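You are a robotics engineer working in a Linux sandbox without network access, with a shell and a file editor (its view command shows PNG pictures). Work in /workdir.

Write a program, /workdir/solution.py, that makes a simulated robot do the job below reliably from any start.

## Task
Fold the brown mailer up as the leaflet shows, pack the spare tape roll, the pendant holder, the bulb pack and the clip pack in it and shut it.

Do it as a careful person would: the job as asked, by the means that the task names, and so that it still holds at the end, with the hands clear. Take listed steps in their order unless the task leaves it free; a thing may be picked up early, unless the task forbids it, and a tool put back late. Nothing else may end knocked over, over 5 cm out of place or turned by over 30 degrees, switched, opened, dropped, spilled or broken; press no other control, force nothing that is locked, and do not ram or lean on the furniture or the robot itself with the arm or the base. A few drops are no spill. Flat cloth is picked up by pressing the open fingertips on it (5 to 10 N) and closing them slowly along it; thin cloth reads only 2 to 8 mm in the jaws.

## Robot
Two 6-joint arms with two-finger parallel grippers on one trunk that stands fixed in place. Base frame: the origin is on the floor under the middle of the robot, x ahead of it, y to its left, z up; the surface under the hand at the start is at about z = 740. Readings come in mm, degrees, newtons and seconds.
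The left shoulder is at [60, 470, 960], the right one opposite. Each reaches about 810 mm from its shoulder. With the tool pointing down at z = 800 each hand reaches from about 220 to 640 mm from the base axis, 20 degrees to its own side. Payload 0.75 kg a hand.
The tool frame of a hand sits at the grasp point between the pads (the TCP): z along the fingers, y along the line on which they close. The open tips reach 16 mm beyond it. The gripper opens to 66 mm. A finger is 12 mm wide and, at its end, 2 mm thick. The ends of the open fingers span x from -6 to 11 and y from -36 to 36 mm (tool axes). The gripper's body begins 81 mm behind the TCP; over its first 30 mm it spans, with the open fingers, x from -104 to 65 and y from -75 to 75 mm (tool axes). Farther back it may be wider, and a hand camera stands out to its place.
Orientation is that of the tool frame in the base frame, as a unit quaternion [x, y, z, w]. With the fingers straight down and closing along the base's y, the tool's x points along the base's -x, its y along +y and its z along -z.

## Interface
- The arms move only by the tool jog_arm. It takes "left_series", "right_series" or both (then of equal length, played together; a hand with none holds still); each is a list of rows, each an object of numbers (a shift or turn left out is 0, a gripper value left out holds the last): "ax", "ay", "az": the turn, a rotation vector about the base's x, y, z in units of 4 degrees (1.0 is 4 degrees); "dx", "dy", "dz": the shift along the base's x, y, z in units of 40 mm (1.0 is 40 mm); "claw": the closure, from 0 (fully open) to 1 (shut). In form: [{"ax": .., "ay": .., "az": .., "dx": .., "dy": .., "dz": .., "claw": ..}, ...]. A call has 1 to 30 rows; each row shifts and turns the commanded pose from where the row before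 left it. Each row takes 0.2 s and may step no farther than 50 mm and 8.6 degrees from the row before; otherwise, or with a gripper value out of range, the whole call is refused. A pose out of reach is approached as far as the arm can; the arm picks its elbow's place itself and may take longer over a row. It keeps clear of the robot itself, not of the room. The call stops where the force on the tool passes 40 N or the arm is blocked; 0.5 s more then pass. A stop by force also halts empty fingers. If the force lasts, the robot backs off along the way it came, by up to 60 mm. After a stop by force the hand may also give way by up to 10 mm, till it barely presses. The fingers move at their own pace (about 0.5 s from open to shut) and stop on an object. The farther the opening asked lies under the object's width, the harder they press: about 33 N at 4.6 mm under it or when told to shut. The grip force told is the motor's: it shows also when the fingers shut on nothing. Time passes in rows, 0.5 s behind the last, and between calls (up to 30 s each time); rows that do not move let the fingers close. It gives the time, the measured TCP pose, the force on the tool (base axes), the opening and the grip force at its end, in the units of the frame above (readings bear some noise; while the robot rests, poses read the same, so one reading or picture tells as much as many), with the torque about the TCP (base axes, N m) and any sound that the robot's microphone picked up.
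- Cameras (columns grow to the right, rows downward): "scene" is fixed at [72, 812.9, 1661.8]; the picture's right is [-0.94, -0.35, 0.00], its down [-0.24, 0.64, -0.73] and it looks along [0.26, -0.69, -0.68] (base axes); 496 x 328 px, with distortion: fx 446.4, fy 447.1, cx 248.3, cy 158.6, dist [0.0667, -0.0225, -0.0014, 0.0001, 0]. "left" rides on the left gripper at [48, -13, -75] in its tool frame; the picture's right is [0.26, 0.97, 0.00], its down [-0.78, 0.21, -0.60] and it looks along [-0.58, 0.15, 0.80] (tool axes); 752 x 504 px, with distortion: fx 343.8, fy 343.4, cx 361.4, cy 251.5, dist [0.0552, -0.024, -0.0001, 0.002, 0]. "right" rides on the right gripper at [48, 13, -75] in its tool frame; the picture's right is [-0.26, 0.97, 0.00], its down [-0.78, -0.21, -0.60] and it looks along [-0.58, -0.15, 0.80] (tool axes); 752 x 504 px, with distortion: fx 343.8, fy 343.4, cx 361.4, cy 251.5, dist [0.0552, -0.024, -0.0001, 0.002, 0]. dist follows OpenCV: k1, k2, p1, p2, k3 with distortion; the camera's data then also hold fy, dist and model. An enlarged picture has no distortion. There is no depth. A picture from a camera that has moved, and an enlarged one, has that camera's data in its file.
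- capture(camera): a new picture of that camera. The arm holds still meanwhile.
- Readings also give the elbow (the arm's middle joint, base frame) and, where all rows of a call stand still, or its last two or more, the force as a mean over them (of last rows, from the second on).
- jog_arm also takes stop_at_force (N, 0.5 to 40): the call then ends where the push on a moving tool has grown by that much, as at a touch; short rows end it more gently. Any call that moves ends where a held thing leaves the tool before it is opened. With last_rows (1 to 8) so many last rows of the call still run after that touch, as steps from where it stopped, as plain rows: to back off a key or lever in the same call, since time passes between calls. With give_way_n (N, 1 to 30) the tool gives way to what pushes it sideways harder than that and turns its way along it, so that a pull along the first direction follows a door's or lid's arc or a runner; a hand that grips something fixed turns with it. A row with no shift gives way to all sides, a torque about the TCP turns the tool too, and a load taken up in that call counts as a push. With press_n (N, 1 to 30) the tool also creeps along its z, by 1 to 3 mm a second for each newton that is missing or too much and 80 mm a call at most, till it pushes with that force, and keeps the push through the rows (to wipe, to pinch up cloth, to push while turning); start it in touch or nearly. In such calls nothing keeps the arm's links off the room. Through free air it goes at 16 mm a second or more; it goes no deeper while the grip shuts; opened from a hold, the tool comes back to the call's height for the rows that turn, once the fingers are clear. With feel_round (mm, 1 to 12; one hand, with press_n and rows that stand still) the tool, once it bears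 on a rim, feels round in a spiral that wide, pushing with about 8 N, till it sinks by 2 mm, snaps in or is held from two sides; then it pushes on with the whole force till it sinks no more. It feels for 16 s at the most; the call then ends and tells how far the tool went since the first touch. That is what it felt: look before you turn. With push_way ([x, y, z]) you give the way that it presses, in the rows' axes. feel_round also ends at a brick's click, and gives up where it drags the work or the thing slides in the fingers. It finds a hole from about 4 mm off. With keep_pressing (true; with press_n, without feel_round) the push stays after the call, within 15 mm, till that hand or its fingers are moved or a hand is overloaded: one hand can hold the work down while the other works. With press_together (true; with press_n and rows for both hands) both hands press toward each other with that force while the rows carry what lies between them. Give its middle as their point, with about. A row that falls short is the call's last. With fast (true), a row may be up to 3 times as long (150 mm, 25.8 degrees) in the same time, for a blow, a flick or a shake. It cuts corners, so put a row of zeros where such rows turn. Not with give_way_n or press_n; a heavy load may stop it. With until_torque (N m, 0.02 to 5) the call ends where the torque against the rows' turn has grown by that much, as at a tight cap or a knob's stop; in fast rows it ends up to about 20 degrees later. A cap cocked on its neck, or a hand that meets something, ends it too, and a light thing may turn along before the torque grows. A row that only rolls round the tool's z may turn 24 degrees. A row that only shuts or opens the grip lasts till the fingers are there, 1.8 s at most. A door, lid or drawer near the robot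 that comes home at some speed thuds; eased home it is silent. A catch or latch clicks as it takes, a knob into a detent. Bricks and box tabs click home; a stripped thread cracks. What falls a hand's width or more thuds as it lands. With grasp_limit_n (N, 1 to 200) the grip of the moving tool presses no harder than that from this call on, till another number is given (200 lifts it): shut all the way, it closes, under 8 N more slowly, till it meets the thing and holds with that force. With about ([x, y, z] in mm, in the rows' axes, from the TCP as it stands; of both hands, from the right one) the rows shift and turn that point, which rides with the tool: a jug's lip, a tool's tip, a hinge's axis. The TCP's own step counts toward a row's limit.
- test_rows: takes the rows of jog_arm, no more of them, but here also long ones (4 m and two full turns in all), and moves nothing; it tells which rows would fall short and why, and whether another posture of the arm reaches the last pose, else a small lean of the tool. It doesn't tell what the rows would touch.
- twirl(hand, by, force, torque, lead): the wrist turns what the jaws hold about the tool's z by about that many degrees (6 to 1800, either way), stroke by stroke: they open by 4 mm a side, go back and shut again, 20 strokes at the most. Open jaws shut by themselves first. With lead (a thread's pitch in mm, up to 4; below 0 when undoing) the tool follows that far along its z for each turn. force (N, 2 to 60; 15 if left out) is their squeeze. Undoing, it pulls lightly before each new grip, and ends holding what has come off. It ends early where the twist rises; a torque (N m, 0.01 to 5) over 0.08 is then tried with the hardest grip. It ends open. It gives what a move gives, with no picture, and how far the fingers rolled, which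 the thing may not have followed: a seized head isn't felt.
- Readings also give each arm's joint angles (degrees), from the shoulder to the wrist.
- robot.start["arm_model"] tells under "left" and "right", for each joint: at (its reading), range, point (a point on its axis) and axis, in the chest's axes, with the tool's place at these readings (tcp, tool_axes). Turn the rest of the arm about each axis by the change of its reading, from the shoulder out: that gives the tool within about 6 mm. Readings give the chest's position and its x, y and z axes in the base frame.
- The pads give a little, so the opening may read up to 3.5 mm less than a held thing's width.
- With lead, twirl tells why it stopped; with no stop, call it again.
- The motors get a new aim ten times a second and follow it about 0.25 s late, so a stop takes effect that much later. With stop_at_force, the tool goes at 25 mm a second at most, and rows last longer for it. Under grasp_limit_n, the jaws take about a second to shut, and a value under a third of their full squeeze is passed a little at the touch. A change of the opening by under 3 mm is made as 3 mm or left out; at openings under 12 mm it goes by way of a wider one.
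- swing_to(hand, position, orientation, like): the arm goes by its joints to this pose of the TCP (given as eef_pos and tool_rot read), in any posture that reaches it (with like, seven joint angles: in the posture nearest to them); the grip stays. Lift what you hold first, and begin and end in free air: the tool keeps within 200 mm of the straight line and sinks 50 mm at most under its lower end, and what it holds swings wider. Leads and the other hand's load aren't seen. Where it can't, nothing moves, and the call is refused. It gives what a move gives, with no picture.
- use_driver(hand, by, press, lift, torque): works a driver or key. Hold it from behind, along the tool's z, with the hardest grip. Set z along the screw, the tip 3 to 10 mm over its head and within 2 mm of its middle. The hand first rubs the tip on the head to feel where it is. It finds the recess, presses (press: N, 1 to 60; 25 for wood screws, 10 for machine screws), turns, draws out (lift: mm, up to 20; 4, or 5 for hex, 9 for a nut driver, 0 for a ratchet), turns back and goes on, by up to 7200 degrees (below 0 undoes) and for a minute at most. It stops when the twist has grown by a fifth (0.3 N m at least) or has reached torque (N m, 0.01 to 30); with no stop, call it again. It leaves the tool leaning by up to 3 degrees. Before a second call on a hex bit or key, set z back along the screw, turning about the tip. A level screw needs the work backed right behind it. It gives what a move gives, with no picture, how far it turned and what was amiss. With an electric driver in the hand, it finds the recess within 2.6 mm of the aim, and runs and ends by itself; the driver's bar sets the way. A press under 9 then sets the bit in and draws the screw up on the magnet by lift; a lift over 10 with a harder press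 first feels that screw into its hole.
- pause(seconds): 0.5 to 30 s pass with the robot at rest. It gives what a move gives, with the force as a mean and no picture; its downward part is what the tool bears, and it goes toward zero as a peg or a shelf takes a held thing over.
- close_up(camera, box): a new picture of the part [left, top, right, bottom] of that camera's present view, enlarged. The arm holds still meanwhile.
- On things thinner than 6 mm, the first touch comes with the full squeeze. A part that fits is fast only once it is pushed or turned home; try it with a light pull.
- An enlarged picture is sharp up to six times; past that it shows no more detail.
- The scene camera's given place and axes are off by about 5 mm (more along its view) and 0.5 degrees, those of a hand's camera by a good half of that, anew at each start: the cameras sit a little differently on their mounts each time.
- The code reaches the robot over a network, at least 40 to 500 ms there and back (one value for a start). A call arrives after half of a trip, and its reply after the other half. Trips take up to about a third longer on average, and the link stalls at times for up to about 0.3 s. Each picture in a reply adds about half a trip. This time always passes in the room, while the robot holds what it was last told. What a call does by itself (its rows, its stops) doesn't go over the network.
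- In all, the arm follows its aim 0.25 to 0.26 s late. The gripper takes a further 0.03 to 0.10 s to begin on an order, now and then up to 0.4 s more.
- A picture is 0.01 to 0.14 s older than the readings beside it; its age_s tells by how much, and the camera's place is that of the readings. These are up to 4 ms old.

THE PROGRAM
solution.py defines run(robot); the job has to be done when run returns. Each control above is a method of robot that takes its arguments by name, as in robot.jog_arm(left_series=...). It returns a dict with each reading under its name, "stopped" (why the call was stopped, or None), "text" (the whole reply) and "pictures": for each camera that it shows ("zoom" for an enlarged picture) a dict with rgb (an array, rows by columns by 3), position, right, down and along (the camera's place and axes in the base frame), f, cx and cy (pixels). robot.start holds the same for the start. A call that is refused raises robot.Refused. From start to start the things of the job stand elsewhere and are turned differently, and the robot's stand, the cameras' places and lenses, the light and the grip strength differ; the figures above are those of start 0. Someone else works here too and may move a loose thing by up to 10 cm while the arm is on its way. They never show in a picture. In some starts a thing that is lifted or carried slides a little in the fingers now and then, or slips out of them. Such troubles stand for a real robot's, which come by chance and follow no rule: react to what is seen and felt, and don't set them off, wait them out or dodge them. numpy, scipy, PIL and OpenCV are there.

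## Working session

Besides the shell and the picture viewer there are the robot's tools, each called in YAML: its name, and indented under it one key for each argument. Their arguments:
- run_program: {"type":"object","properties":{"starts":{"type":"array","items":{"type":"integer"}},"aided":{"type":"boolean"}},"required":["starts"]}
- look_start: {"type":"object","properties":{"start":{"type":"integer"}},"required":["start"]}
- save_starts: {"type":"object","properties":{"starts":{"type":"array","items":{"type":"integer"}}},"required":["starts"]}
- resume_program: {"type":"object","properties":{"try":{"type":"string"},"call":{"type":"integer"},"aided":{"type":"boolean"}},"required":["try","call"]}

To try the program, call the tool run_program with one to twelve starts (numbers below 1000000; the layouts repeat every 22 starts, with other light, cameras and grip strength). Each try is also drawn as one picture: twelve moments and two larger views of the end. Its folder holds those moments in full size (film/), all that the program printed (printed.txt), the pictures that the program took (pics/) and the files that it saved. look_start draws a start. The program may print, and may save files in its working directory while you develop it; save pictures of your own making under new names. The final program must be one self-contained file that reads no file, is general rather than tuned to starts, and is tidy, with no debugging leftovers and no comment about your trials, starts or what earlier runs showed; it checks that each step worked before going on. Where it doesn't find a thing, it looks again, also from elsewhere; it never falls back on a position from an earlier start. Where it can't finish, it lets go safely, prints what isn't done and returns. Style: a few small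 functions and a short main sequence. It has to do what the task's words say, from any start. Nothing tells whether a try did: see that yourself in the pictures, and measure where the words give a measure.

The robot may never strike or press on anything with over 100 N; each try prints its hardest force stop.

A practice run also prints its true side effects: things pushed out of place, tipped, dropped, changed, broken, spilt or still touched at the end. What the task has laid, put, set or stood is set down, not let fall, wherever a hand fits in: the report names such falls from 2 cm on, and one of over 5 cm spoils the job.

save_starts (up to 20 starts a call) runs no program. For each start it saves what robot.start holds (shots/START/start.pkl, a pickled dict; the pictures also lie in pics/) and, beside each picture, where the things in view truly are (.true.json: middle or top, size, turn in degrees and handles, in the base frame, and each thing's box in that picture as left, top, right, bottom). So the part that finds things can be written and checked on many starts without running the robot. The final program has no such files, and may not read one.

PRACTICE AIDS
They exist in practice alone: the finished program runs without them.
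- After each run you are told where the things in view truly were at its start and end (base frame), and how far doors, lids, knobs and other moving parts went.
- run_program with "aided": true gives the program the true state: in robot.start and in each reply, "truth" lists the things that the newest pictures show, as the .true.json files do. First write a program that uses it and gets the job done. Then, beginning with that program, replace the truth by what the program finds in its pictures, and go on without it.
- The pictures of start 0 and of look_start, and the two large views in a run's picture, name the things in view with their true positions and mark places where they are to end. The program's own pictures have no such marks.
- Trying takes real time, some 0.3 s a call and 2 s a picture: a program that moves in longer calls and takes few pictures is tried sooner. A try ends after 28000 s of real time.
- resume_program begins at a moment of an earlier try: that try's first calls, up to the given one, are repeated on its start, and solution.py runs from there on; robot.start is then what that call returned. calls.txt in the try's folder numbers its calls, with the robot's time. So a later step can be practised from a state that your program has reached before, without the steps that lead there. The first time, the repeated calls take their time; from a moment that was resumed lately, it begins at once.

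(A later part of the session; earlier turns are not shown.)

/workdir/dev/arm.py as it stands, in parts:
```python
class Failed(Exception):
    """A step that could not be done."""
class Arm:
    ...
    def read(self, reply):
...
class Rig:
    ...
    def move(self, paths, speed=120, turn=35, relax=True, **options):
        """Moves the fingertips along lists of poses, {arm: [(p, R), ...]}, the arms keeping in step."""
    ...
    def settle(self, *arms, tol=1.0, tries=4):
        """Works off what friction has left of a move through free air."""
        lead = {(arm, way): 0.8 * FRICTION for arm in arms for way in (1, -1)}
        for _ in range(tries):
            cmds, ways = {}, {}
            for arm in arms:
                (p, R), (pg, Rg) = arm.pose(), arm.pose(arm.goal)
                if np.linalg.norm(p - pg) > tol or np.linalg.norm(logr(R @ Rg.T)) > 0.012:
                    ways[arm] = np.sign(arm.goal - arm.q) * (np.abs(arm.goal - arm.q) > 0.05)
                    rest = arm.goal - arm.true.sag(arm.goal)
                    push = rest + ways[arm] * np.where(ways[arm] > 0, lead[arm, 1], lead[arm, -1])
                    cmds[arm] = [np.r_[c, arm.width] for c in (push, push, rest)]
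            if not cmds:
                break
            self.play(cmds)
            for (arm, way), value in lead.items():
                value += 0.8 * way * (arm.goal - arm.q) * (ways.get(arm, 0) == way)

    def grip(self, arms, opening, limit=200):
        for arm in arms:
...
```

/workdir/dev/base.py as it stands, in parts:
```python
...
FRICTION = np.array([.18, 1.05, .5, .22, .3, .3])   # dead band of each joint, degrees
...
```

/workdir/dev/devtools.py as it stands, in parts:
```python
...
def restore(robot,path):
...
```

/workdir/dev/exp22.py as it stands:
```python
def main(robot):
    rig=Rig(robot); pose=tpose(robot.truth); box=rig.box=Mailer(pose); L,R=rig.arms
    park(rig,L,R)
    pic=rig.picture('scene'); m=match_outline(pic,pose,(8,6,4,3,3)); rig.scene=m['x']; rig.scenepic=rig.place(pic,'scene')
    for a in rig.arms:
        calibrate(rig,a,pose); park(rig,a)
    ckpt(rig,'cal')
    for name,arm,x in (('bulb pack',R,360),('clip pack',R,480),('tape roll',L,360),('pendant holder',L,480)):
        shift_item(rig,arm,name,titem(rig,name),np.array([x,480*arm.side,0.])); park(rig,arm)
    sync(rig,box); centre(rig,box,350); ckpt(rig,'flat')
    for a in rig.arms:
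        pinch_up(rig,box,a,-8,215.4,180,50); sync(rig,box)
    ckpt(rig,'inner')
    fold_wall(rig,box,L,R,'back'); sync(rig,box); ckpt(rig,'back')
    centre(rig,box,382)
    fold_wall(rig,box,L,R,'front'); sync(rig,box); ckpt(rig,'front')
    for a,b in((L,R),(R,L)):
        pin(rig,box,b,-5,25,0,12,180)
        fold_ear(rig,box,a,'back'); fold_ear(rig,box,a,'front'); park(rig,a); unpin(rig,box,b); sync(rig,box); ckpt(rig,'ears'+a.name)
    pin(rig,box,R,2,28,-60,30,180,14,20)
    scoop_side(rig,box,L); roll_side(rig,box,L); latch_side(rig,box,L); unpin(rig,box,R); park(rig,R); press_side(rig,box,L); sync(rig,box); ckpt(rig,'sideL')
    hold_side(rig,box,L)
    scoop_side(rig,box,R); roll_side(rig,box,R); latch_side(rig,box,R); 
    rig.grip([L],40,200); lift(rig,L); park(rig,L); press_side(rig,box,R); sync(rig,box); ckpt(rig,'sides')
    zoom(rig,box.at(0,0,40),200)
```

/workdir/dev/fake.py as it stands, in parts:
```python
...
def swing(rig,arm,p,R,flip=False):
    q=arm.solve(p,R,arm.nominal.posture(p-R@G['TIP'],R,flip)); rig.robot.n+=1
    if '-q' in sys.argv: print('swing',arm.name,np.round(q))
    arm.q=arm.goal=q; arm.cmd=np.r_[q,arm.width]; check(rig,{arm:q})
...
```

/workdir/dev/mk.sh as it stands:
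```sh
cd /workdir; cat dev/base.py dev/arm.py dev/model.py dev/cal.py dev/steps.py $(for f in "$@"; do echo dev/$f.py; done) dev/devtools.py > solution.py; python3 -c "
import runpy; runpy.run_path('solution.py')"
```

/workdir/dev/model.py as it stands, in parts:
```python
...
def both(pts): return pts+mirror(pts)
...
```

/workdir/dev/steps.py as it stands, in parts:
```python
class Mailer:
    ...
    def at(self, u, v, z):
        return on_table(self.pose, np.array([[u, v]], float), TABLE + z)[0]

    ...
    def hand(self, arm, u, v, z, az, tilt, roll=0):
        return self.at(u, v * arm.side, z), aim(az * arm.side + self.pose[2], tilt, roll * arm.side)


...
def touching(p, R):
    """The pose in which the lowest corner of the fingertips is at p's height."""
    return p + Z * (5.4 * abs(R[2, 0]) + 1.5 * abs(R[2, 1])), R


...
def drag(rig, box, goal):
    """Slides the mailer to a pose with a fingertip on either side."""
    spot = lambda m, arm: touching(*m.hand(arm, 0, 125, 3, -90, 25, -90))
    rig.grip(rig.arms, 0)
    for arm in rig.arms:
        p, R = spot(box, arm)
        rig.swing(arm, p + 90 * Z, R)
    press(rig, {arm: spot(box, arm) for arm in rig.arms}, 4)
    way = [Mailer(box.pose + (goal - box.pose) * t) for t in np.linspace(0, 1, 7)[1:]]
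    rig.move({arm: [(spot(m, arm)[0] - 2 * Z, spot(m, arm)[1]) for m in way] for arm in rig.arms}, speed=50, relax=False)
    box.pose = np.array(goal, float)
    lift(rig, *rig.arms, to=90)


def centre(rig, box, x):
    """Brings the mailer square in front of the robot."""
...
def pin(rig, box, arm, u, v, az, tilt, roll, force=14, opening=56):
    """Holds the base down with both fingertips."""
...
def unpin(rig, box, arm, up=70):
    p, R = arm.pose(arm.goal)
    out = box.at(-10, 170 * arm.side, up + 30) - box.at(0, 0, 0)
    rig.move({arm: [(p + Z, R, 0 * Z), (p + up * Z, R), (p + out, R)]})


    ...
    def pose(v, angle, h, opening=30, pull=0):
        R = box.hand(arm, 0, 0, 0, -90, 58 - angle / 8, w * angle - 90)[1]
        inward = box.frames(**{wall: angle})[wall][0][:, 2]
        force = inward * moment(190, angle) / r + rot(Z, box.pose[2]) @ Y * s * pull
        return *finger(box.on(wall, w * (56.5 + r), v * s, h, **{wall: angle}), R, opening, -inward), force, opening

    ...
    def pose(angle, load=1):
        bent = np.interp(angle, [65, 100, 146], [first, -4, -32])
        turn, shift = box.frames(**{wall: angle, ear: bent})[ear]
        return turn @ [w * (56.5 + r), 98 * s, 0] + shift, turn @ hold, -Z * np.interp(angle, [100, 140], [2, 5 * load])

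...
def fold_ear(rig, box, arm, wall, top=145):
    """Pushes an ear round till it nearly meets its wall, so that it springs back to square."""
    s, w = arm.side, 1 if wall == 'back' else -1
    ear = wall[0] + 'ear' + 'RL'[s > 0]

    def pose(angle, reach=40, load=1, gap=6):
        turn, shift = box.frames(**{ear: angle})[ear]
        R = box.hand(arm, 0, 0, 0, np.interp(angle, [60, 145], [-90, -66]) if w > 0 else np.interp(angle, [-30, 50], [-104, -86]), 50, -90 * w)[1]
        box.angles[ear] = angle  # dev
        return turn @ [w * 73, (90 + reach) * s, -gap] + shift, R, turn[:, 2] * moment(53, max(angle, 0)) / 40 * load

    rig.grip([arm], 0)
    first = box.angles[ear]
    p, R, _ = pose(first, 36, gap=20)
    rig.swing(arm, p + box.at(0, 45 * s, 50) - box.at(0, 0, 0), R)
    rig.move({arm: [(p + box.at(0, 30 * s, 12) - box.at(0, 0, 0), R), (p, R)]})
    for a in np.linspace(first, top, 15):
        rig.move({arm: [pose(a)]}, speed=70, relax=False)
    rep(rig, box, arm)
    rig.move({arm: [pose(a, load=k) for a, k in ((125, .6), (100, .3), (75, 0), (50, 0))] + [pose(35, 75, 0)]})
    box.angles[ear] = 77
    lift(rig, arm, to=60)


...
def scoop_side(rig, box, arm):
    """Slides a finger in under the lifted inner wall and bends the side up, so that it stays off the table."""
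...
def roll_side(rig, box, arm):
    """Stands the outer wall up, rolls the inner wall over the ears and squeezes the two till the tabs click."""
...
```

View /workdir/runs/052_start13/film.png

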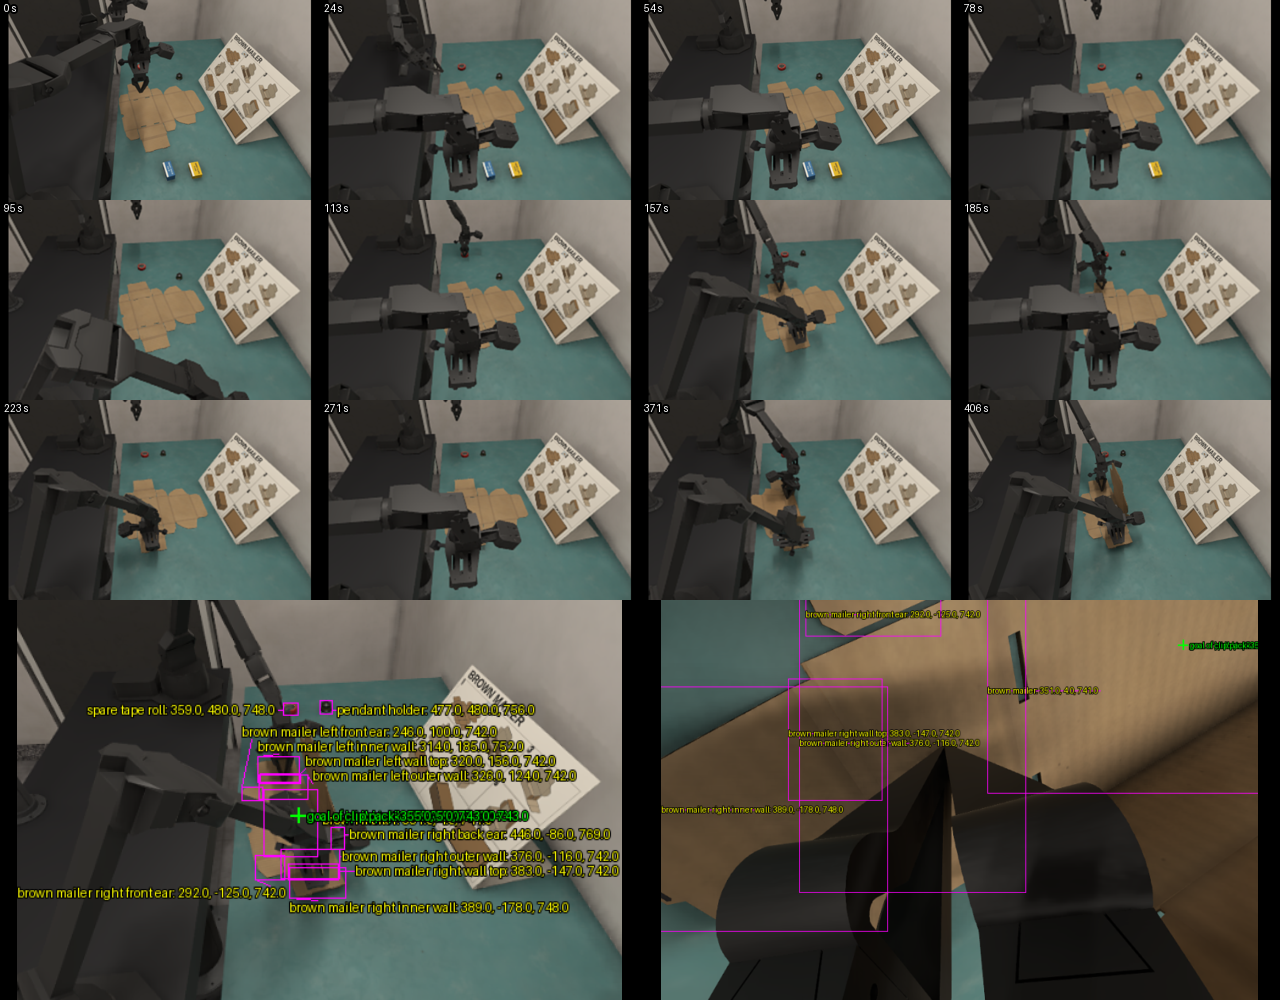

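```bash
cd /workdir
python3 - <<'E'
s=open('/workdir/dev/arm.py').read()
s=s.replace("""                if np.linalg.norm(p - pg) > tol or""","""                if np.linalg.norm(p - pg) > 11:
                    raise Failed(f'the {arm.name} hand is held up')
                if np.linalg.norm(p - pg) > tol or""")
s=s.replace("""                value += 0.8 * way * (arm.goal - arm.q) * (ways.get(arm, 0) == way)
""","""                value += 0.8 * way * (arm.goal - arm.q) * (ways.get(arm, 0) == way)
                np.minimum(value, 1.6 * FRICTION + .6, out=value)
""")
open('/workdir/dev/arm.py','w').write(s)
s=open('/workdir/dev/steps.py').read()
s=s.replace("touching(*m.hand(arm, 0, 125, 3, -90, 25, -90))","touching(*m.hand(arm, -20, 128, 3, -90, 32, -90))")
open('/workdir/dev/steps.py','w').write(s)
s=open('/workdir/dev/exp22.py').read()
i=s.index("    centre(rig,box,382)")
open('/workdir/dev/exp23.py','w').write("def main(robot):\n    rig=restore(robot,'/workdir/runs/052_start13/ck_back.pkl'); box=rig.box; L,R=rig.arms; box.angles['back']=100\n"+s[i:])
E
sh dev/mk.sh exp23; python3 dev/fake.py | grep centre | cut -c1-170
```

```text
  main:807/centre:557/drag:547 lrail-wingL-17
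```

resume_program:
  try: "052_start13"
  call: 258
  aided: true

```text
start 13: the program ran to its end; ended at 599 s after 140 calls; force stops 1, the hardest at 40 N; side effects: none; picture: runs/053_start13/film.png
truly, at the start (base frame, mm): brown mailer middle [342.0, -2.0, 741.0], turned -79.0 degrees; spare tape roll middle [335.0, 346.0, 748.0], turned 62.0 degrees; brown mailer inside top [346.0, -1.0, 743.0], turned -79.0 degrees; pendant holder middle [542.0, 233.0, 756.0], turned -69.0 degrees; bulb pack middle [413.0, -310.0, 755.0], turned -80.0 degrees; clip pack middle [509.0, -315.0, 751.0], turned -84.0 degrees; brown mailer right outer wall middle [366.0, -122.0, 741.0], turned to -0.0 degrees (shut 90.0, open 0.0); brown mailer right front ear middle [282.0, -131.0, 741.0], turned to -0.0 degrees (shut 90.0, open 0.0); brown mailer right wall top middle [372.0, -154.0, 741.0], turned to 0.0 degrees (shut 90.0, open 0.0); brown mailer right inner wall middle [378.0, -185.0, 741.0], turned to 0.0 degrees (shut 90.0, open 0.0); brown mailer right back ear middle [447.0, -98.0, 741.0], turned to 0.0 degrees (shut 90.0, open 0.0); brown mailer front wall middle [259.0, -18.0, 741.0], turned to 0.0 degrees (shut 90.0, open 0.0); brown mailer back wall middle [427.0, 14.0, 741.0], turned to -0.0 degrees (shut 90.0, open 0.0); brown mailer right lid wing middle [529.0, -71.0, 741.0], turned to 0.0 degrees (shut 90.0, open 0.0); brown mailer left front ear middle [238.0, 95.0, 741.0], turned to -0.0 degrees (shut 90.0, open 0.0); brown mailer left outer wall middle [319.0, 118.0, 741.0], turned to -0.0 degrees (shut 90.0, open 0.0)
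truly, at the end (base frame, mm): brown mailer middle [369.0, 1.0, 741.0], turned -94.0 degrees; spare tape roll middle [359.0, 480.0, 748.0], turned 62.0 degrees; brown mailer inside top [373.0, 1.0, 743.0], turned -94.0 degrees; pendant holder middle [477.0, 480.0, 756.0], turned -69.0 degrees; bulb pack middle [365.0, -477.0, 755.0], turned 0.0 degrees; clip pack middle [486.0, -477.0, 751.0], turned 0.0 degrees; brown mailer left back ear middle [450.0, 104.0, 769.0], turned to -45.3 degrees (shut 90.0, open 0.0); brown mailer front wall middle [316.0, 5.0, 770.0], turned to 97.1 degrees (shut 90.0, open 0.0); brown mailer left outer wall middle [377.0, 124.0, 742.0], turned to 0.0 degrees (shut 90.0, open 0.0); brown mailer left wall top middle [380.0, 156.0, 742.0], turned to -0.5 degrees (shut 90.0, open 0.0); brown mailer back wall middle [425.0, -2.0, 771.0], turned to 90.8 degrees (shut 90.0, open 0.0); brown mailer left inner wall middle [382.0, 186.0, 752.0], turned to 22.2 degrees (shut 90.0, open 0.0); brown mailer left lid wing middle [430.0, 101.0, 855.0], turned to 1.2 degrees (shut 90.0, open 0.0); brown mailer right outer wall middle [361.0, -121.0, 742.0], turned to 0.2 degrees (shut 90.0, open 0.0); brown mailer right front ear middle [292.0, -101.0, 771.0], turned to -43.8 degrees (shut 90.0, open 0.0); brown mailer left front ear middle [306.0, 114.0, 771.0], turned to -43.7 degrees (shut 90.0, open 0.0)
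truly, parts that move: brown mailer right outer wall turns from 90 (shut) to 0 (open) degrees: -0 at the start, -3.8 to 1.7 on the way, 0.2 at the end; brown mailer right front ear turns from 90 (shut) to 0 (open) degrees: -0 at the start, -76.8 to 0.7 on the way, -43.8 at the end; brown mailer right wall top turns from 90 (shut) to 0 (open) degrees: 0 at the start, -4.8 to 2.3 on the way, -1.3 at the end; brown mailer right inner wall turns from 90 (shut) to 0 (open) degrees: 0 at the start, 0 to 51.5 on the way, 11.9 at the end; brown mailer right back ear turns from 90 (shut) to 0 (open) degrees: 0 at the start, -78.8 to 0 on the way, -45 at the end; brown mailer front wall turns from 90 (shut) to 0 (open) degrees: 0 at the start, 0 to 162.1 on the way, 97.1 at the end; brown mailer back wall turns from 90 (shut) to 0 (open) degrees: -0 at the start, -0 to 162.6 on the way, 90.8 at the end; brown mailer right lid wing turns from 90 (shut) to 0 (open) degrees: 0 at the start, -0.1 to 0 on the way, -0.1 at the end
278 sync [375.4  -0.8   0.3] 0 back=97 bearR=-45 innerL=21 innerR=13
285 l 58.5 [-80,82,3] [-80,136,27] F[-1,8,15] M[376, 1, 742] y1 t0 back=96 bearL=-45 fearL=32 innerL=21
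295 sync [376.4   0.2   1. ] 0 back=95 bearL=-45 fearL=10 innerL=21 innerR=13
316 l 31.4 [-36,80,35] [-65,87,26] F[-7,5,-10] M[380, 6, 742] y2 t1 back=94 bearL=-45 bearR=-45 fearL=16 front=69 innerL=21
318 l 3.0 [-59,101,36] F[8,-12,-14] M[377, 15, 744] y-5 t2 back=94 bearR=-45 fearL=14 front=67 innerL=21
330 l 9.9 [-33,100,18] [-38,94,25] F[-8,0,6] M[365, 13, 741] y-3 t0 bearL=-45 bearR=-45 fearL=-42 fearR=-6 front=140 innerL=21 innerR=3 topR=-4
337 sync [365.4  13.   -2.9] 0 back=91 bearR=-45 front=74 innerR=4 topR=-4
352 l 0.0 [0,66,28] F[-8,6,23] M[370, 13, 741] y-4 t0 back=91 bearL=-45 bearR=-45 fearL=-44 fearR=-43 front=154 innerR=4 topR=-4
354 l 0.0 [4,65,20] F[1,-2,15] M[370, 13, 741] y-4 t0 back=91 bearL=-45 bearR=-45 fearL=-77 fearR=-77 front=162 innerR=4 topR=-4
372 sync [370.3  13.7  -4. ] 0 bearL=-45 bearR=-45 fearL=-44 fearR=-44 innerL=21 innerR=12
CK front 372
  !stopped 398 stopped in row 1 (left hand): the force on the tool passed its limit at 40 N (the readings
['main:811', 'fold_ear:700', 'move:264', 'play:254'] <run_path>.Failed: a move was stopped: stopped in row 1 (left hand): the force on the tool passed its limit at 40 N (the readings are from after the s
```

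```bash
cd /workdir; python3 - <<'E'
s=open('/workdir/dev/steps.py').read()
s=s.replace("""    first = box.angles[ear]
    p, R, _ = pose(first, 36, gap=20)
    rig.swing(arm, p + box.at(0, 45 * s, 50) - box.at(0, 0, 0), R)
    rig.move({arm: [(p + box.at(0, 30 * s, 12) - box.at(0, 0, 0), R), (p, R)]})
    for a in np.linspace(first, top, 15):""","""    p, R, _ = pose(0, 32, gap=55)
    rig.swing(arm, p + box.at(0, 45 * s, 50) - box.at(0, 0, 0), R)
    rig.move({arm: [(p, R), pose(0, 32, gap=35)]})
    for a in np.linspace(0, top, 12):""").replace("np.interp(angle, [-30, 50], [-104, -86])","np.interp(angle, [0, 50], [-104, -86])")
open('/workdir/dev/steps.py','w').write(s)
s=open('/workdir/dev/exp22.py').read()
i=s.index("    for a,b in((L,R),(R,L))")
open('/workdir/dev/exp24.py','w').write("def main(robot):\n    rig=restore(robot,'/workdir/runs/053_start13/ck_front.pkl'); box=rig.box; L,R=rig.arms; box.angles.update(back=91,front=97)\n"+s[i:])
E
sh dev/mk.sh exp24; python3 dev/fake.py | grep -v latch | cut -c1-170
```

```text
['main:809', 'pin:566', 'move:259', 'line:162', 'solve:151'] sol.Failed: the right hand cannot reach [368. -48. 842.] [ 52.  24. 103.   5.  25. 173.]
dry ok, rows 163
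  main:808/fold_ear:699 lrail-innerL-9 lfinger-front-7 lfinger-fearL-5 rrail-innerR0 rfinger-front-7 rfinger-fearR-5
  main:808/fold_ear:701 lrail-innerL-8 lfinger-bearL-7 lfinger-fearL-12 rfinger-bearR-7 rfinger-fearR-12 rrail-innerR0
  main:808/fold_ear:697 platformr-21
```

```bash
cd /workdir; sed -i 's/np.interp(angle, \[0, 50\], \[-104, -86\]), 50, -90 \* w)/np.interp(angle, [0, 50], [-102, -84]), 48, -90)/' dev/steps.py; sed -i 's/2,28,-60,30,180,14,20/2,28,-60,30,-170,14,20/' dev/exp24.py; sh dev/mk.sh exp24; python3 dev/fake.py | grep -v latch | cut -c1-170;  sed -i 's/2,28,-60,30,-170,14,20/2,28,-60,30,170,14,20/' dev/exp24.py; sh dev/mk.sh exp24; python3 dev/fake.py -q | grep -v latch | cut -c1-170
```

```text
dry ok, rows 412
  main:808/fold_ear:699 lrail-innerL-6 lfinger-front-6 lfinger-fearL-5 rfinger-front-6 rfinger-fearR-5
  main:808/fold_ear:701 lfinger-bearL-6 lrail-innerL-5 lfinger-fearL-12 rfinger-bearR-6 rfinger-fearR-12
  main:809/pin:566 rrail-lid-2 rrail-tuck-1
  main:809/pin:567/press:533 rrail-lid-3 rrail-wingR-3 rfinger-front-7
  main:809/pin:567/press:535 rfinger-front-9 rrail-lid-2 rrail-wingR-2
  main:810/roll_side:743 hands-6 lfinger-outerL-1 lfinger-topL-1
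  main:810/unpin:573 rfinger-front-9 rrail-lid-3 rrail-wingR-3 hands-5 rrail-tuck0
  main:812/roll_side:743 rfinger-outerR-1 rfinger-topR-1
swing right [  58.   32.   80.  -11.   64. -110.]
swing left [ 17.  41.  90.  61.  56. -29.]
swing left [ 26.  18. 134.  75.  50. -55.]
swing left [  8. -15. 114.  -0.  82.   6.]
swing left [  55.   28.   88.  -12.   58. -126.]
swing right [ 20.  36.  99.  70.  48. -25.]
swing right [ 37.  17. 136.  93.  43. -51.]
swing right [  8. -14. 113.   1.  82.  12.]
['main:809', 'pin:565', 'swing:49', 'solve:151'] sol.Failed: the right hand cannot reach [367. -64. 856.] [  51.   21.  106.    7.   25. -173.]
dry ok, rows 163
  main:808/fold_ear:699 lrail-innerL-6 lfinger-front-6 lfinger-fearL-5 rfinger-front-6 rfinger-fearR-5
  main:808/fold_ear:701 lfinger-bearL-6 lrail-innerL-5 lfinger-fearL-12 rfinger-bearR-6 rfinger-fearR-12
```

```bash
cd /workdir; cat > dev/exp25.py <<'E'
def main(robot):
    rig=restore(robot,'/workdir/runs/053_start13/ck_front.pkl'); box=rig.box; L,R=rig.arms; box.angles.update(back=88,front=84,bearL=76,bearR=76,fearL=82,fearR=82)
    a=eval(os.environ['A']); box.pose=np.array(eval(os.environ['P']),float)
    pin(rig,box,R,*a,14,20)
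    scoop_side(rig,box,L); roll_side(rig,box,L); unpin(rig,box,R)
E
sh dev/mk.sh exp25; for A in 0,25,-75,30,180 -3,25,-80,28,-175 0,25,-45,25,180 0,20,-40,22,175 0,22,-90,30,0 -5,20,-85,30,180; do for P in 370,10,-5 385,-5,5; do echo "== $A $P"; A=$A P=$P python3 dev/fake.py -q | grep -v "dry ok\|swing left" | sed 's/main:[0-9]*\///' | cut -c1-110 | tr '\n' ';'; echo; done; done
```

```text
== 0,25,-75,30,180 370,10,-5
swing right [ 48.  21. 105.  25.  30. 142.];  pin:566 rrail-lid-4 rrail-tuck-5 rrail-wingR-5;  pin:567/press:533 rrail-lid-6 rrail-wingR-6;  pin:567/press:535 rrail-lid-6 rrail-wingR-7;  roll_side:743 hands-7 lfinger-outerL-1 lfinger-topL-1 lfinger-fearL-1;  unpin:573 hands-7 rrail-lid-6 rrail-wingR-6 rrail-tuck-5;
== 0,25,-75,30,180 385,-5,5
swing right [ 41.  24. 100.  33.  38. 122.];  pin:566 rrail-lid-4 rrail-tuck-5 rrail-wingR-5;  pin:567/press:533 rrail-lid-6 rrail-wingR-6;  pin:567/press:535 rrail-lid-6 rrail-wingR-7;  roll_side:743 hands-7 lfinger-outerL-1 lfinger-topL-1 lfinger-fearL-1;  unpin:573 hands-7 rrail-lid-6 rrail-wingR-6 rrail-tuck-5;
== -3,25,-80,28,-175 370,10,-5
swing right [ 47.  22. 102.  25.  34. 133.];  pin:566 rrail-tuck-6 rrail-lid-6 rrail-wingR-5;  pin:567/press:533 rrail-lid-8 rrail-tuck-5 rrail-wingR-7;  pin:567/press:535 rrail-lid-8 rrail-wingR-8;  roll_side:743 hands-1 lfinger-outerL-1 lfinger-topL-1 lfinger-fearL-1;  unpin:573 hands-6 rrail-lid-8 rrail-wingR-8 rrail-tuck-6;
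== -3,25,-80,28,-175 385,-5,5
swing right [ 41.  25.  97.  31.  42. 114.];  pin:566 rrail-tuck-6 rrail-lid-6 rrail-wingR-5;  pin:567/press:533 rrail-lid-8 rrail-tuck-5 rrail-wingR-7;  pin:567/press:535 rrail-lid-8 rrail-wingR-8;  roll_side:743 hands-1 lfinger-outerL-1 lfinger-topL-1 lfinger-fearL-1;  unpin:573 hands-6 rrail-lid-8 rrail-wingR-8 rrail-tuck-6;
== 0,25,-45,25,180 370,10,-5
swing right [  55.   22.  101.  -11.   35. -153.];  pin:567/press:533 rfinger-front-1;  pin:567/press:535 rfinger-front-3;  roll_side:740 hands-4;  roll_side:743 hands-17 lfinger-outerL-1 lfinger-topL-1 lfinger-fearL-1;  unpin:573 hands-20 rfinger-front-2;
== 0,25,-45,25,180 385,-5,5
['main:807', 'pin:565', 'swing:49', 'solve:151'] sol.Failed: the right hand cannot reach [392. -80. 855.] [ 49;
== 0,20,-40,22,175 370,10,-5
swing right [  56.   25.   96.  -12.   41. -142.];  pin:567/press:533 rfinger-front0;  pin:567/press:535 rfinger-front-1;  roll_side:740 hands-22;  roll_side:743 hands-19 lfinger-outerL-1 lfinger-topL-1 lfinger-fearL-1;  unpin:573 hands-21 rfinger-front-1;
== 0,20,-40,22,175 385,-5,5
swing right [  50.   25.   96.   -3.   39. -164.];['main:808', 'unpin:573', 'move:259', 'line:162', 'solve:151'] sol.Failed: the right hand cannot reach [ 390. ;  pin:567/press:533 rfinger-front0;  pin:567/press:535 rfinger-front-1;  roll_side:740 hands-22;  roll_side:743 hands-19 lfinger-outerL-1 lfinger-topL-1 lfinger-fearL-1;
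== 0,22,-90,30,0 370,10,-5
swing right [ 45.  24.  99.  33.  39. -59.];  pin:566 rrail-tuck-17 rrail-lid-17 rrail-wingR-15;  pin:567/press:533 rrail-lid-17 rrail-tuck-7 rrail-wingR-16;  pin:567/press:535 rrail-lid-17 rcam-bearR-2 rrail-wingR-16 rcam-fearR-2;  roll_side:740 hands-5;  roll_side:743 hands-9 lfinger-outerL-1 lfinger-topL-1 lfinger-fearL-1;  unpin:573 rrail-lid-17 rcam-bearR-2 rcam-fearR-1 rrail-wingR-16 rrail-tuck-16;
== 0,22,-90,30,0 385,-5,5
swing right [ 40.  28.  92.  35.  49. -73.];  pin:566 rrail-tuck-17 rrail-lid-17 rrail-wingR-15;  pin:567/press:533 rrail-lid-17 rrail-tuck-7 rrail-wingR-16;  pin:567/press:535 rrail-lid-17 rcam-bearR-2 rrail-wingR-16 rcam-fearR-2;  roll_side:740 hands-5;  roll_side:743 hands-9 lfinger-outerL-1 lfinger-topL-1 lfinger-fearL-1;  unpin:573 rrail-lid-17 rcam-bearR-2 rcam-fearR-1 rrail-wingR-16 rrail-tuck-16;
== -5,20,-85,30,180 370,10,-5
swing right [ 46.  23. 102.  31.  35. 127.];  pin:566 rrail-tuck-8 rrail-lid-8 rrail-wingR-7;  pin:567/press:533 rrail-lid-10 rrail-tuck-4 rrail-wingR-9;  pin:567/press:535 rrail-lid-10 rrail-wingR-9;  roll_side:743 hands-3 lfinger-outerL-1 lfinger-topL-1 lfinger-fearL-1;  unpin:573 hands-7 rrail-lid-10 rrail-wingR-9 rrail-tuck-8;
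== -5,20,-85,30,180 385,-5,5
swing right [ 40.  26.  96.  35.  44. 111.];  pin:566 rrail-tuck-8 rrail-lid-8 rrail-wingR-7;  pin:567/press:533 rrail-lid-10 rrail-tuck-4 rrail-wingR-9;  pin:567/press:535 rrail-lid-10 rrail-wingR-9;  roll_side:743 hands-3 lfinger-outerL-1 lfinger-topL-1 lfinger-fearL-1;  unpin:573 hands-7 rrail-lid-10 rrail-wingR-9 rrail-tuck-8;
```

```bash
cd /workdir; sed -i 's/14,20)/14,0)/' dev/exp25.py; sh dev/mk.sh exp25; for A in 0,25,-55,30,-125 0,25,-55,30,-55 0,25,-65,30,-140 0,25,-65,30,65 0,25,-65,30,115 ; do for P in 370,10,-5 385,-5,5; do echo "== $A $P"; A=$A P=$P python3 dev/fake.py -q | grep -v "dry ok\|swing left" | sed 's/main:[0-9]*\///; s/lfinger[^ ]*//g' | cut -c1-110 | tr '\n' ';'; echo; done; done
```

```text
== 0,25,-55,30,-125 370,10,-5
swing right [ 53.  20. 106.  -3.  25. 134.];  pin:567/press:535 rrail-front-2 rrail-fearR0;  roll_side:743 hands-12   ;  unpin:573 hands-13 rrail-front-2;
== 0,25,-55,30,-125 385,-5,5
swing right [ 46.  22. 104.  17.  28. 101.];  pin:567/press:535 rrail-front-2 rrail-fearR0;  roll_side:743 hands-12   ;  unpin:573 hands-13 rrail-front-2;
== 0,25,-55,30,-55 370,10,-5
swing right [ 53.  21. 105.  -3.  26.  64.];  pin:566 rdummy-tuck-2;  pin:567/press:533 rdummy-tuck-7 rdummy-lid-8 rcam-front-4 rdummy-wingR-8;  pin:567/press:535 rcam-front-9 rdummy-lid-8 rdummy-tuck-3 rdummy-wingR-9 rcam-fearR-1;  roll_side:740 hands-1;  roll_side:743 hands-13   ;  unpin:573 hands-11 rcam-front-8 rdummy-lid-8 rdummy-tuck-6 rcam-fearR-1 rdummy-wingR-8;
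== 0,25,-55,30,-55 385,-5,5
swing right [ 46.  22. 103.  17.  28.  32.];  pin:566 rdummy-tuck-2;  pin:567/press:533 rdummy-tuck-7 rdummy-lid-8 rcam-front-4 rdummy-wingR-8;  pin:567/press:535 rcam-front-9 rdummy-lid-8 rdummy-tuck-3 rdummy-wingR-9 rcam-fearR-1;  roll_side:740 hands-1;  roll_side:743 hands-13   ;  unpin:573 hands-11 rcam-front-8 rdummy-lid-8 rdummy-tuck-6 rcam-fearR-1 rdummy-wingR-8;
== 0,25,-65,30,-140 370,10,-5
swing right [ 50.  21. 106.  13.  26. 124.];  pin:567/press:533 rrail-lid-1;  pin:567/press:535 rrail-lid-2 rfinger-fearR-1 rrail-front0;  roll_side:743 hands-7   ;  unpin:573 hands-8 rrail-lid-1 rfinger-fearR0 rrail-tuck0;
== 0,25,-65,30,-140 385,-5,5
swing right [ 43.  23. 102.  27.  32.  96.];  pin:567/press:533 rrail-lid-1;  pin:567/press:535 rrail-lid-2 rfinger-fearR-1 rrail-front0;  roll_side:743 hands-7   ;  unpin:573 hands-8 rrail-lid-1 rfinger-fearR0 rrail-tuck0;
== 0,25,-65,30,65 370,10,-5
swing right [ 51.  21. 105.  12.  26. -80.];  pin:567/press:535 rrail-front-1 rcam-fearR-2;  roll_side:740 hands-5;  roll_side:743 hands-11   ;  unpin:573 hands-2 rrail-front0 rcam-fearR-2;
== 0,25,-65,30,65 385,-5,5
swing right [  44.   23.  102.   26.   32. -107.];  pin:567/press:535 rrail-front-1 rcam-fearR-2;  roll_side:740 hands-5;  roll_side:743 hands-11   ;  unpin:573 hands-2 rrail-front0 rcam-fearR-2;
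== 0,25,-65,30,115 370,10,-5
swing right [  51.   21.  106.   12.   26. -130.];  roll_side:743 hands-7   ;  unpin:573 hands-6;
== 0,25,-65,30,115 385,-5,5
swing right [  44.   23.  102.   27.   32. -158.];['main:808', 'unpin:573', 'move:259', 'line:162', 'solve:151'] sol.Failed: the right hand cannot reach [ 390. ;  roll_side:743 hands-7   ;
```

```bash
cd /workdir; sed -i 's/2,28,-60,30,170,14,20/-1,25,-62,29,-140,14,0/' dev/exp24.py; sh dev/mk.sh exp24; python3 dev/fake.py | grep -v "latch\|fold_ear" | cut -c1-170
```

```text
dry ok, rows 412
  main:809/pin:566 rrail-tuck-4 rrail-lid-1
  main:809/pin:567/press:533 rrail-lid-3 rrail-wingR-2
  main:809/pin:567/press:535 rrail-lid-3 rrail-wingR-2
  main:810/roll_side:743 hands-8 lfinger-outerL-1 lfinger-topL-1
  main:810/unpin:573 rrail-lid-3 rrail-wingR-3 hands-5 rrail-tuck-3
  main:812/roll_side:743 rfinger-outerR-1 rfinger-topR-1
```

resume_program:
  try: "053_start13"
  call: 372
  aided: true

```text
start 13: the program ran to its end; ended at 787 s after 168 calls; force stops 0; side effects: spares is still touched; picture: runs/054_start13/film.png
truly, at the start (base frame, mm): brown mailer middle [342.0, -2.0, 741.0], turned -79.0 degrees; spare tape roll middle [335.0, 346.0, 748.0], turned 62.0 degrees; brown mailer inside top [346.0, -1.0, 743.0], turned -79.0 degrees; pendant holder middle [542.0, 233.0, 756.0], turned -69.0 degrees; bulb pack middle [413.0, -310.0, 755.0], turned -80.0 degrees; clip pack middle [509.0, -315.0, 751.0], turned -84.0 degrees; brown mailer right outer wall middle [366.0, -122.0, 741.0], turned to -0.0 degrees (shut 90.0, open 0.0); brown mailer right front ear middle [282.0, -131.0, 741.0], turned to -0.0 degrees (shut 90.0, open 0.0); brown mailer right wall top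 middle [372.0, -154.0, 741.0], turned to 0.0 degrees (shut 90.0, open 0.0); brown mailer right inner wall middle [378.0, -185.0, 741.0], turned to 0.0 degrees (shut 90.0, open 0.0); brown mailer right back ear middle [447.0, -98.0, 741.0], turned to 0.0 degrees (shut 90.0, open 0.0); brown mailer front wall middle [259.0, -18.0, 741.0], turned to 0.0 degrees (shut 90.0, open 0.0); brown mailer back wall middle [427.0, 14.0, 741.0], turned to -0.0 degrees (shut 90.0, open 0.0); brown mailer right lid wing middle [529.0, -71.0, 741.0], turned to 0.0 degrees (shut 90.0, open 0.0); brown mailer left front ear middle [238.0, 95.0, 741.0], turned to -0.0 degrees (shut 90.0, open 0.0); brown mailer left outer wall middle [319.0, 118.0, 741.0], turned to -0.0 degrees (shut 90.0, open 0.0)
truly, at the end (base frame, mm): brown mailer middle [373.0, -3.0, 741.0], turned -88.0 degrees; spare tape roll middle [359.0, 480.0, 748.0], turned 62.0 degrees; brown mailer inside top [377.0, -2.0, 743.0], turned -88.0 degrees; pendant holder middle [477.0, 480.0, 756.0], turned -69.0 degrees; brown mailer left inner wall middle [369.0, 102.0, 804.0], turned to 72.5 degrees (shut 90.0, open 0.0); brown mailer left wall top middle [368.0, 128.0, 790.0], turned to 34.2 degrees (shut 90.0, open 0.0); brown mailer front wall middle [313.0, -5.0, 770.0], turned to 83.0 degrees (shut 90.0, open 0.0); brown mailer right front ear middle [342.0, -96.0, 772.0], turned to 84.5 degrees (shut 90.0, open 0.0); brown mailer back wall middle [434.0, 0.0, 770.0], turned to 81.8 degrees (shut 90.0, open 0.0); brown mailer right back ear middle [414.0, -97.0, 772.0], turned to 76.2 degrees (shut 90.0, open 0.0); brown mailer left outer wall middle [368.0, 109.0, 764.0], turned to 50.4 degrees (shut 90.0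, open 0.0); brown mailer left back ear middle [405.0, 93.0, 772.0], turned to 79.9 degrees (shut 90.0, open 0.0); brown mailer left lid wing middle [441.0, 104.0, 854.0], turned to 0.9 degrees (shut 90.0, open 0.0); brown mailer right outer wall middle [379.0, -125.0, 742.0], turned to 0.1 degrees (shut 90.0, open 0.0); brown mailer left front ear middle [292.0, 102.0, 767.0], turned to -44.0 degrees (shut 90.0, open 0.0); brown mailer lid middle [446.0, 1.0, 853.0], turned to 0.2 degrees (shut 90.0, open 0.0)
truly, parts that move: brown mailer right outer wall turns from 90 (shut) to 0 (open) degrees: -0 at the start, -1.8 to 1.7 on the way, 0.1 at the end; brown mailer right front ear turns from 90 (shut) to 0 (open) degrees: -0 at the start, -76.8 to 163.6 on the way, 84.5 at the end; brown mailer right wall top turns from 90 (shut) to 0 (open) degrees: 0 at the start, -4 to 0 on the way, -1 at the end; brown mailer right inner wall turns from 90 (shut) to 0 (open) degrees: 0 at the start, 0 to 12.9 on the way, 12.4 at the end; brown mailer right back ear turns from 90 (shut) to 0 (open) degrees: 0 at the start, -45.1 to 150 on the way, 76.2 at the end; brown mailer front wall turns from 90 (shut) to 0 (open) degrees: 0 at the start, 0 to 97 on the way, 83 at the end; brown mailer back wall turns from 90 (shut) to 0 (open) degrees: -0 at the start, -0 to 94.8 on the way, 81.8 at the end; brown mailer right lid wing turns from 90 (shut) to 0 (open) degrees: 0 at the start, -0.1 to 0 on the way, -0.1 at the end
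397 l 0.0 [31,62,19] F[-5,5,4] M[368, -5, 741] y-3 t0 back=89 bearL=121 bearR=-45 fearL=-44 innerL=22
415 l 0.0 [-35,59,11] F[3,-4,-6] M[369, -11, 741] y-2 t0 back=89 bearL=61 bearR=-45 fearL=-44 front=97 innerL=16
428 sync [368.6 -10.   -2.1] 0 bearL=61 bearR=-45 fearL=-44 fearR=-44 front=97 innerL=16 innerR=12
CK earsleft 428
452 r 0.0 [32,-61,19] F[-4,-5,3] M[368, -10, 741] y-2 t0 back=87 bearL=61 bearR=150 fearL=-44 fearR=-44 front=97
470 r 0.0 [-32,-57,16] F[2,-3,-2] M[375, -2, 741] y2 t0 back=87 bearL=60 bearR=76 fearL=-44 fearR=164 front=82 innerR=12
483 sync [374.8  -2.    2.3] 0 back=87 bearL=60 bearR=76 fearL=-44 fearR=85 front=82 innerL=16 innerR=12
CK earsright 483
502 l 36.1 [-10,71,117] [-5,100,97] F[-3,6,3] M[374, -3, 741] y3 t0 back=73 bearL=81 bearR=76 fearL=-44 fearR=84 front=82 innerL=41 outerL=67 topL=10
505 l 35.9 [-5,207,90] [-5,230,62] F[2,-1,-1] M[374, -3, 741] y3 t0 back=76 bearL=61 bearR=76 fearR=84 front=82 innerL=21 outerL=27
508 l 54.3 [-5,66,84] [-1,104,46] F[-3,6,3] M[374, -3, 741] y3 t0 back=72 bearL=89 bearR=76 fearL=-53 fearR=84 front=83 innerL=47 outerL=89 topL=14
510 l 35.7 [-1,60,43] [1,95,37] F[-3,6,4] M[374, -3, 741] y3 t0 back=73 bearL=89 bearR=76 fearL=-60 fearR=84 front=83 innerL=112 outerL=89 topL=18
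515 squeezed op 27.4 [ 0.7 80.5 37.9] F [ 3.6 -4.7  2.9] [89.5, 28.0, 115.4, 74.7, 83.3] tab [54.5 17.9]
517 stroked op 25.3 [-1.8 82.1 30. ] F [ 4.9  0.3 29. ] [89.4, 39.5, 112.9, 76.4, 83.3] tab [61.3 12.1]
520 open op 23.8 [-1.7 81.9 27.4] F [-8.5  8.3 19.3] [89.5, 41.5, 114.5, 77.2, 83.3] tab [64.4 10.2]
524 squeezed op 15.6 [-5.3 87.6 26.8] F [-1.2  1.7 -0.2] [90.2, 46.3, 122.1, 79.5, 83.3] tab [76.3  5.5]
526 stroked op 8.6 [-7.4 91.3 16.3] F [ 3.4  3.5 21.8] [90.4, 59.1, 120.4, 81.1, 83.3] tab [86.9  3.1]
529 open op 20.5 [-4.8 87.7 14.8] F [-2.5  5.4  2.3] [89.9, 52.7, 116.5, 81.3, 83.4] tab [76.6  4.8]
533 squeezed op 8.2 [-6.1 90.1 26.3] F [ 0.1 -0.4  0.9] [90.5, 57.4, 122.0, 81.5, 83.3] tab [86.9  3.2]
535 stroked op 8.7 [-7.  90.5 19.4] F [ 1.7  4.4 24. ] [90.4, 61.1, 118.5, 81.7, 83.3] tab [86.8  2.8]
538 open op 20.5 [-6.9 86.8 16.3] F [-2.4  3.5  2.6] [89.7, 54.6, 114.1, 81.8, 83.4] tab [76.   4.8]
['main:810', 'latch_side:765'] <run_path>.Failed: the tabs did not click
```

```bash
cd /workdir
sed -i 's/np.interp(angle, \[0, 50\], \[-102, -84\]), 48, -90)/np.interp(angle, [0, 50], [-102, -84]), 46, -90)/' dev/steps.py
python3 - <<'E'
s=open('/workdir/dev/exp22.py').read()
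i=s.index("    for a in rig.arms:\n        pinch_up")
s="def main(robot):\n    rig=restore(robot,'/workdir/runs/052_start13/ck_flat.pkl'); box=rig.box; L,R=rig.arms\n"+s[i:]
s=s.replace('180,50)','180,36)').replace('2,28,-60,30,180,14,20','-1,25,-62,29,-140,14,0').replace("fold_ear(rig,box,a,'front')","fold_ear(rig,box,a,'front',135)")
open('/workdir/dev/exp26.py','w').write(s)
E
sh dev/mk.sh exp26; python3 dev/fake.py | grep "Fail\|dry"
```

```text
dry ok, rows 865
```

resume_program:
  try: "052_start13"
  call: 121
  aided: true

```text
start 13: the program ran to its end; ended at 822 s after 448 calls; force stops 0; side effects: none; picture: runs/055_start13/film.png
truly, at the start (base frame, mm): brown mailer middle [342.0, -2.0, 741.0], turned -79.0 degrees; spare tape roll middle [335.0, 346.0, 748.0], turned 62.0 degrees; brown mailer inside top [346.0, -1.0, 743.0], turned -79.0 degrees; pendant holder middle [542.0, 233.0, 756.0], turned -69.0 degrees; bulb pack middle [413.0, -310.0, 755.0], turned -80.0 degrees; clip pack middle [509.0, -315.0, 751.0], turned -84.0 degrees; brown mailer right outer wall middle [366.0, -122.0, 741.0], turned to -0.0 degrees (shut 90.0, open 0.0); brown mailer right front ear middle [282.0, -131.0, 741.0], turned to -0.0 degrees (shut 90.0, open 0.0); brown mailer right wall top middle [372.0, -154.0, 741.0], turned to 0.0 degrees (shut 90.0, open 0.0); brown mailer right inner wall middle [378.0, -185.0, 741.0], turned to 0.0 degrees (shut 90.0, open 0.0); brown mailer right back ear middle [447.0, -98.0, 741.0], turned to 0.0 degrees (shut 90.0, open 0.0); brown mailer front wall middle [259.0, -18.0, 741.0], turned to 0.0 degrees (shut 90.0, open 0.0); brown mailer back wall middle [427.0, 14.0, 741.0], turned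 to -0.0 degrees (shut 90.0, open 0.0); brown mailer right lid wing middle [529.0, -71.0, 741.0], turned to 0.0 degrees (shut 90.0, open 0.0); brown mailer left front ear middle [238.0, 95.0, 741.0], turned to -0.0 degrees (shut 90.0, open 0.0); brown mailer left outer wall middle [319.0, 118.0, 741.0], turned to -0.0 degrees (shut 90.0, open 0.0)
truly, at the end (base frame, mm): brown mailer middle [384.0, 14.0, 741.0], turned -95.0 degrees; spare tape roll middle [359.0, 480.0, 748.0], turned 62.0 degrees; brown mailer inside top [388.0, 13.0, 743.0], turned -95.0 degrees; pendant holder middle [477.0, 480.0, 756.0], turned -69.0 degrees; brown mailer left inner wall middle [393.0, 118.0, 805.0], turned to 71.8 degrees (shut 90.0, open 0.0); brown mailer front wall middle [324.0, 18.0, 770.0], turned to 83.1 degrees (shut 90.0, open 0.0); brown mailer left wall top middle [395.0, 144.0, 790.0], turned to 32.6 degrees (shut 90.0, open 0.0); brown mailer right front ear middle [341.0, -77.0, 772.0], turned to 81.3 degrees (shut 90.0, open 0.0); brown mailer left front ear middle [356.0, 109.0, 772.0], turned to 82.8 degrees (shut 90.0, open 0.0); brown mailer back wall middle [444.0, 9.0, 770.0], turned to 82.7 degrees (shut 90.0, open 0.0); brown mailer right back ear middle [413.0, -88.0, 772.0], turned to 67.8 degrees (shut 90.0, open 0.0); brown mailer left outer wall middle [393.0, 125.0, 764.0], turned to 50.5 degrees (shut 90.0, open 0.0); brown mailer left back ear middle [427.0, 104.0, 772.0], turned to 80.7 degrees (shut 90.0, open 0.0); brown mailer left lid wing middle [460.0, 111.0, 855.0], turned to 8.3 degrees (shut 90.0, open 0.0); brown mailer right outer wall middle [374.0, -109.0, 742.0], turned to 0.8 degrees (shut 90.0, open 0.0); brown mailer lid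 middle [455.0, 8.0, 854.0], turned to 0.1 degrees (shut 90.0, open 0.0)
truly, parts that move: brown mailer right outer wall turns from 90 (shut) to 0 (open) degrees: -0 at the start, -2.8 to 1.1 on the way, 0.8 at the end; brown mailer right front ear turns from 90 (shut) to 0 (open) degrees: -0 at the start, -75.6 to 158.5 on the way, 81.3 at the end; brown mailer right wall top turns from 90 (shut) to 0 (open) degrees: 0 at the start, -3.8 to 10 on the way, -1.2 at the end; brown mailer right inner wall turns from 90 (shut) to 0 (open) degrees: 0 at the start, 0 to 28.6 on the way, 7.8 at the end; brown mailer right back ear turns from 90 (shut) to 0 (open) degrees: 0 at the start, -47 to 134.7 on the way, 67.8 at the end; brown mailer front wall turns from 90 (shut) to 0 (open) degrees: 0 at the start, 0 to 161.7 on the way, 83.1 at the end; brown mailer back wall turns from 90 (shut) to 0 (open) degrees: -0 at the start, -0 to 162.5 on the way, 82.7 at the end; brown mailer right lid wing turns from 90 (shut) to 0 (open) degrees: 0 at the start, -0.1 to 21.7 on the way, 10.3 at the end
-5 t0 back=88 bearL=134 bearR=-45 fearL=-43 fearR=-43 front=97 innerL=10 wingL=8
436 l 0.0 [-27,60,17] F[-2,4,4] M[380, 6, 741] y-8 t0 back=88 bearL=68 bearR=-45 fearL=160 fearR=-43 front=83 innerL=10
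449 sync [379.    5.8  -8. ] 0 bearL=68 bearR=-45 fearL=83 fearR=-43 front=83 innerL=10 innerR=8 wingL=8
CK earsleft 449
474 r 0.0 [33,-62,20] F[-4,-4,4] M[383, 9, 741] y-5 t0 back=89 bearL=68 bearR=135 fearL=83 fearR=-43 front=83 wingR=10
492 r 0.0 [-32,-63,23] F[-2,-4,4] M[385, 10, 741] y-4 t0 back=89 bearL=68 bearR=68 fearL=83 fearR=158 front=83 innerR=8
505 sync [384.4  10.   -4. ] 0 back=89 bearL=68 bearR=68 fearL=83 fearR=82 front=83 innerL=10 innerR=8 wingL=8 wingR=10
CK earsright 505
527 l 36.1 [-10,70,117] [-5,99,97] F[-3,5,2] M[384, 9, 741] y-4 t0 back=78 bearL=86 bearR=68 fearL=87 fearR=82 front=83 innerL=20 outerL=77 topL=7 wingL=8
530 l 35.9 [-3,206,88] [-3,228,61] F[1,0,-1] M[384, 9, 741] y-4 t0 back=78 bearR=68 fearL=83 fearR=82 front=83 innerL=12 outerL=32
533 l 56.6 [-4,65,85] [0,106,45] F[-3,5,3] M[384, 9, 741] y-4 t0 back=76 bearL=97 bearR=68 fearL=106 fearR=82 front=83 innerL=29 outerL=92 topL=22 wingL=8
535 l 33.6 [0,61,45] [2,94,39] F[-3,4,6] M[384, 9, 741] y-4 t0 back=78 bearL=95 bearR=68 fearL=92 fearR=82 front=83 innerL=69 outerL=91 topL=62 wingL=8
  !stopped 536 stopped in row 4 (left hand): the held thing left the tool; the commanded pose is now the 
  !stopped 539 stopped in row 3 (left hand): the held thing left the tool; the commanded pose is now the 
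544 squeezed op 8.4 [-5.3 89.5 25.3] F [ 0.4 -0.7 -0.6] [90.4, 59.0, 120.5, 81.1, 82.9] tab [86.9  3.1]
546 stroked op 8.7 [-6.9 89.6 16.6] F [ 1.6  2.5 23.9] [90.4, 61.5, 118.1, 81.6, 82.9] tab [86.8  2.8]
549 open op 18.1 [-3.1 89.3 13.6] F [-2.3  3.   3. ] [89.5, 53.5, 112.7, 81.9, 82.9] tab [73.5  5.6]
553 squeezed op 8.4 [-3.6 92.8 24.1] F [-0.1  1.4 -0.8] [90.4, 59.2, 120.3, 82.1, 83.0] tab [86.9  3. ]
555 stroked op 8.7 [-6.5 91.8 18.1] F [-0.1  5.8 25.8] [90.4, 61.8, 117.9, 82.1, 83.0] tab [86.9  2.8]
558 open op 20.3 [-3.2 89.  13.3] F [-3.7  4.5  2.6] [89.6, 53.7, 113.6, 82.2, 83.0] tab [74.6  5.2]
562 squeezed op 8.2 [-5.4 90.4 23.8] F [ 1.3 -1.9 -0.3] [90.4, 59.0, 120.5, 82.4, 83.1] tab [86.9  3.1]
564 stroked op 8.6 [-8.1 90.3 20.6] F [-2.7  6.9 25.8] [90.4, 61.6, 118.0, 82.4, 83.1] tab [86.8  2.8]
567 open op 18.6 [-5.1 87.9 14.6] F [-2.2  2.8  2.5] [89.7, 53.3, 115.3, 82.6, 83.1] tab [75.9  5. ]
['main:816', 'latch_side:765'] <run_path>.Failed: the tabs did not click
```

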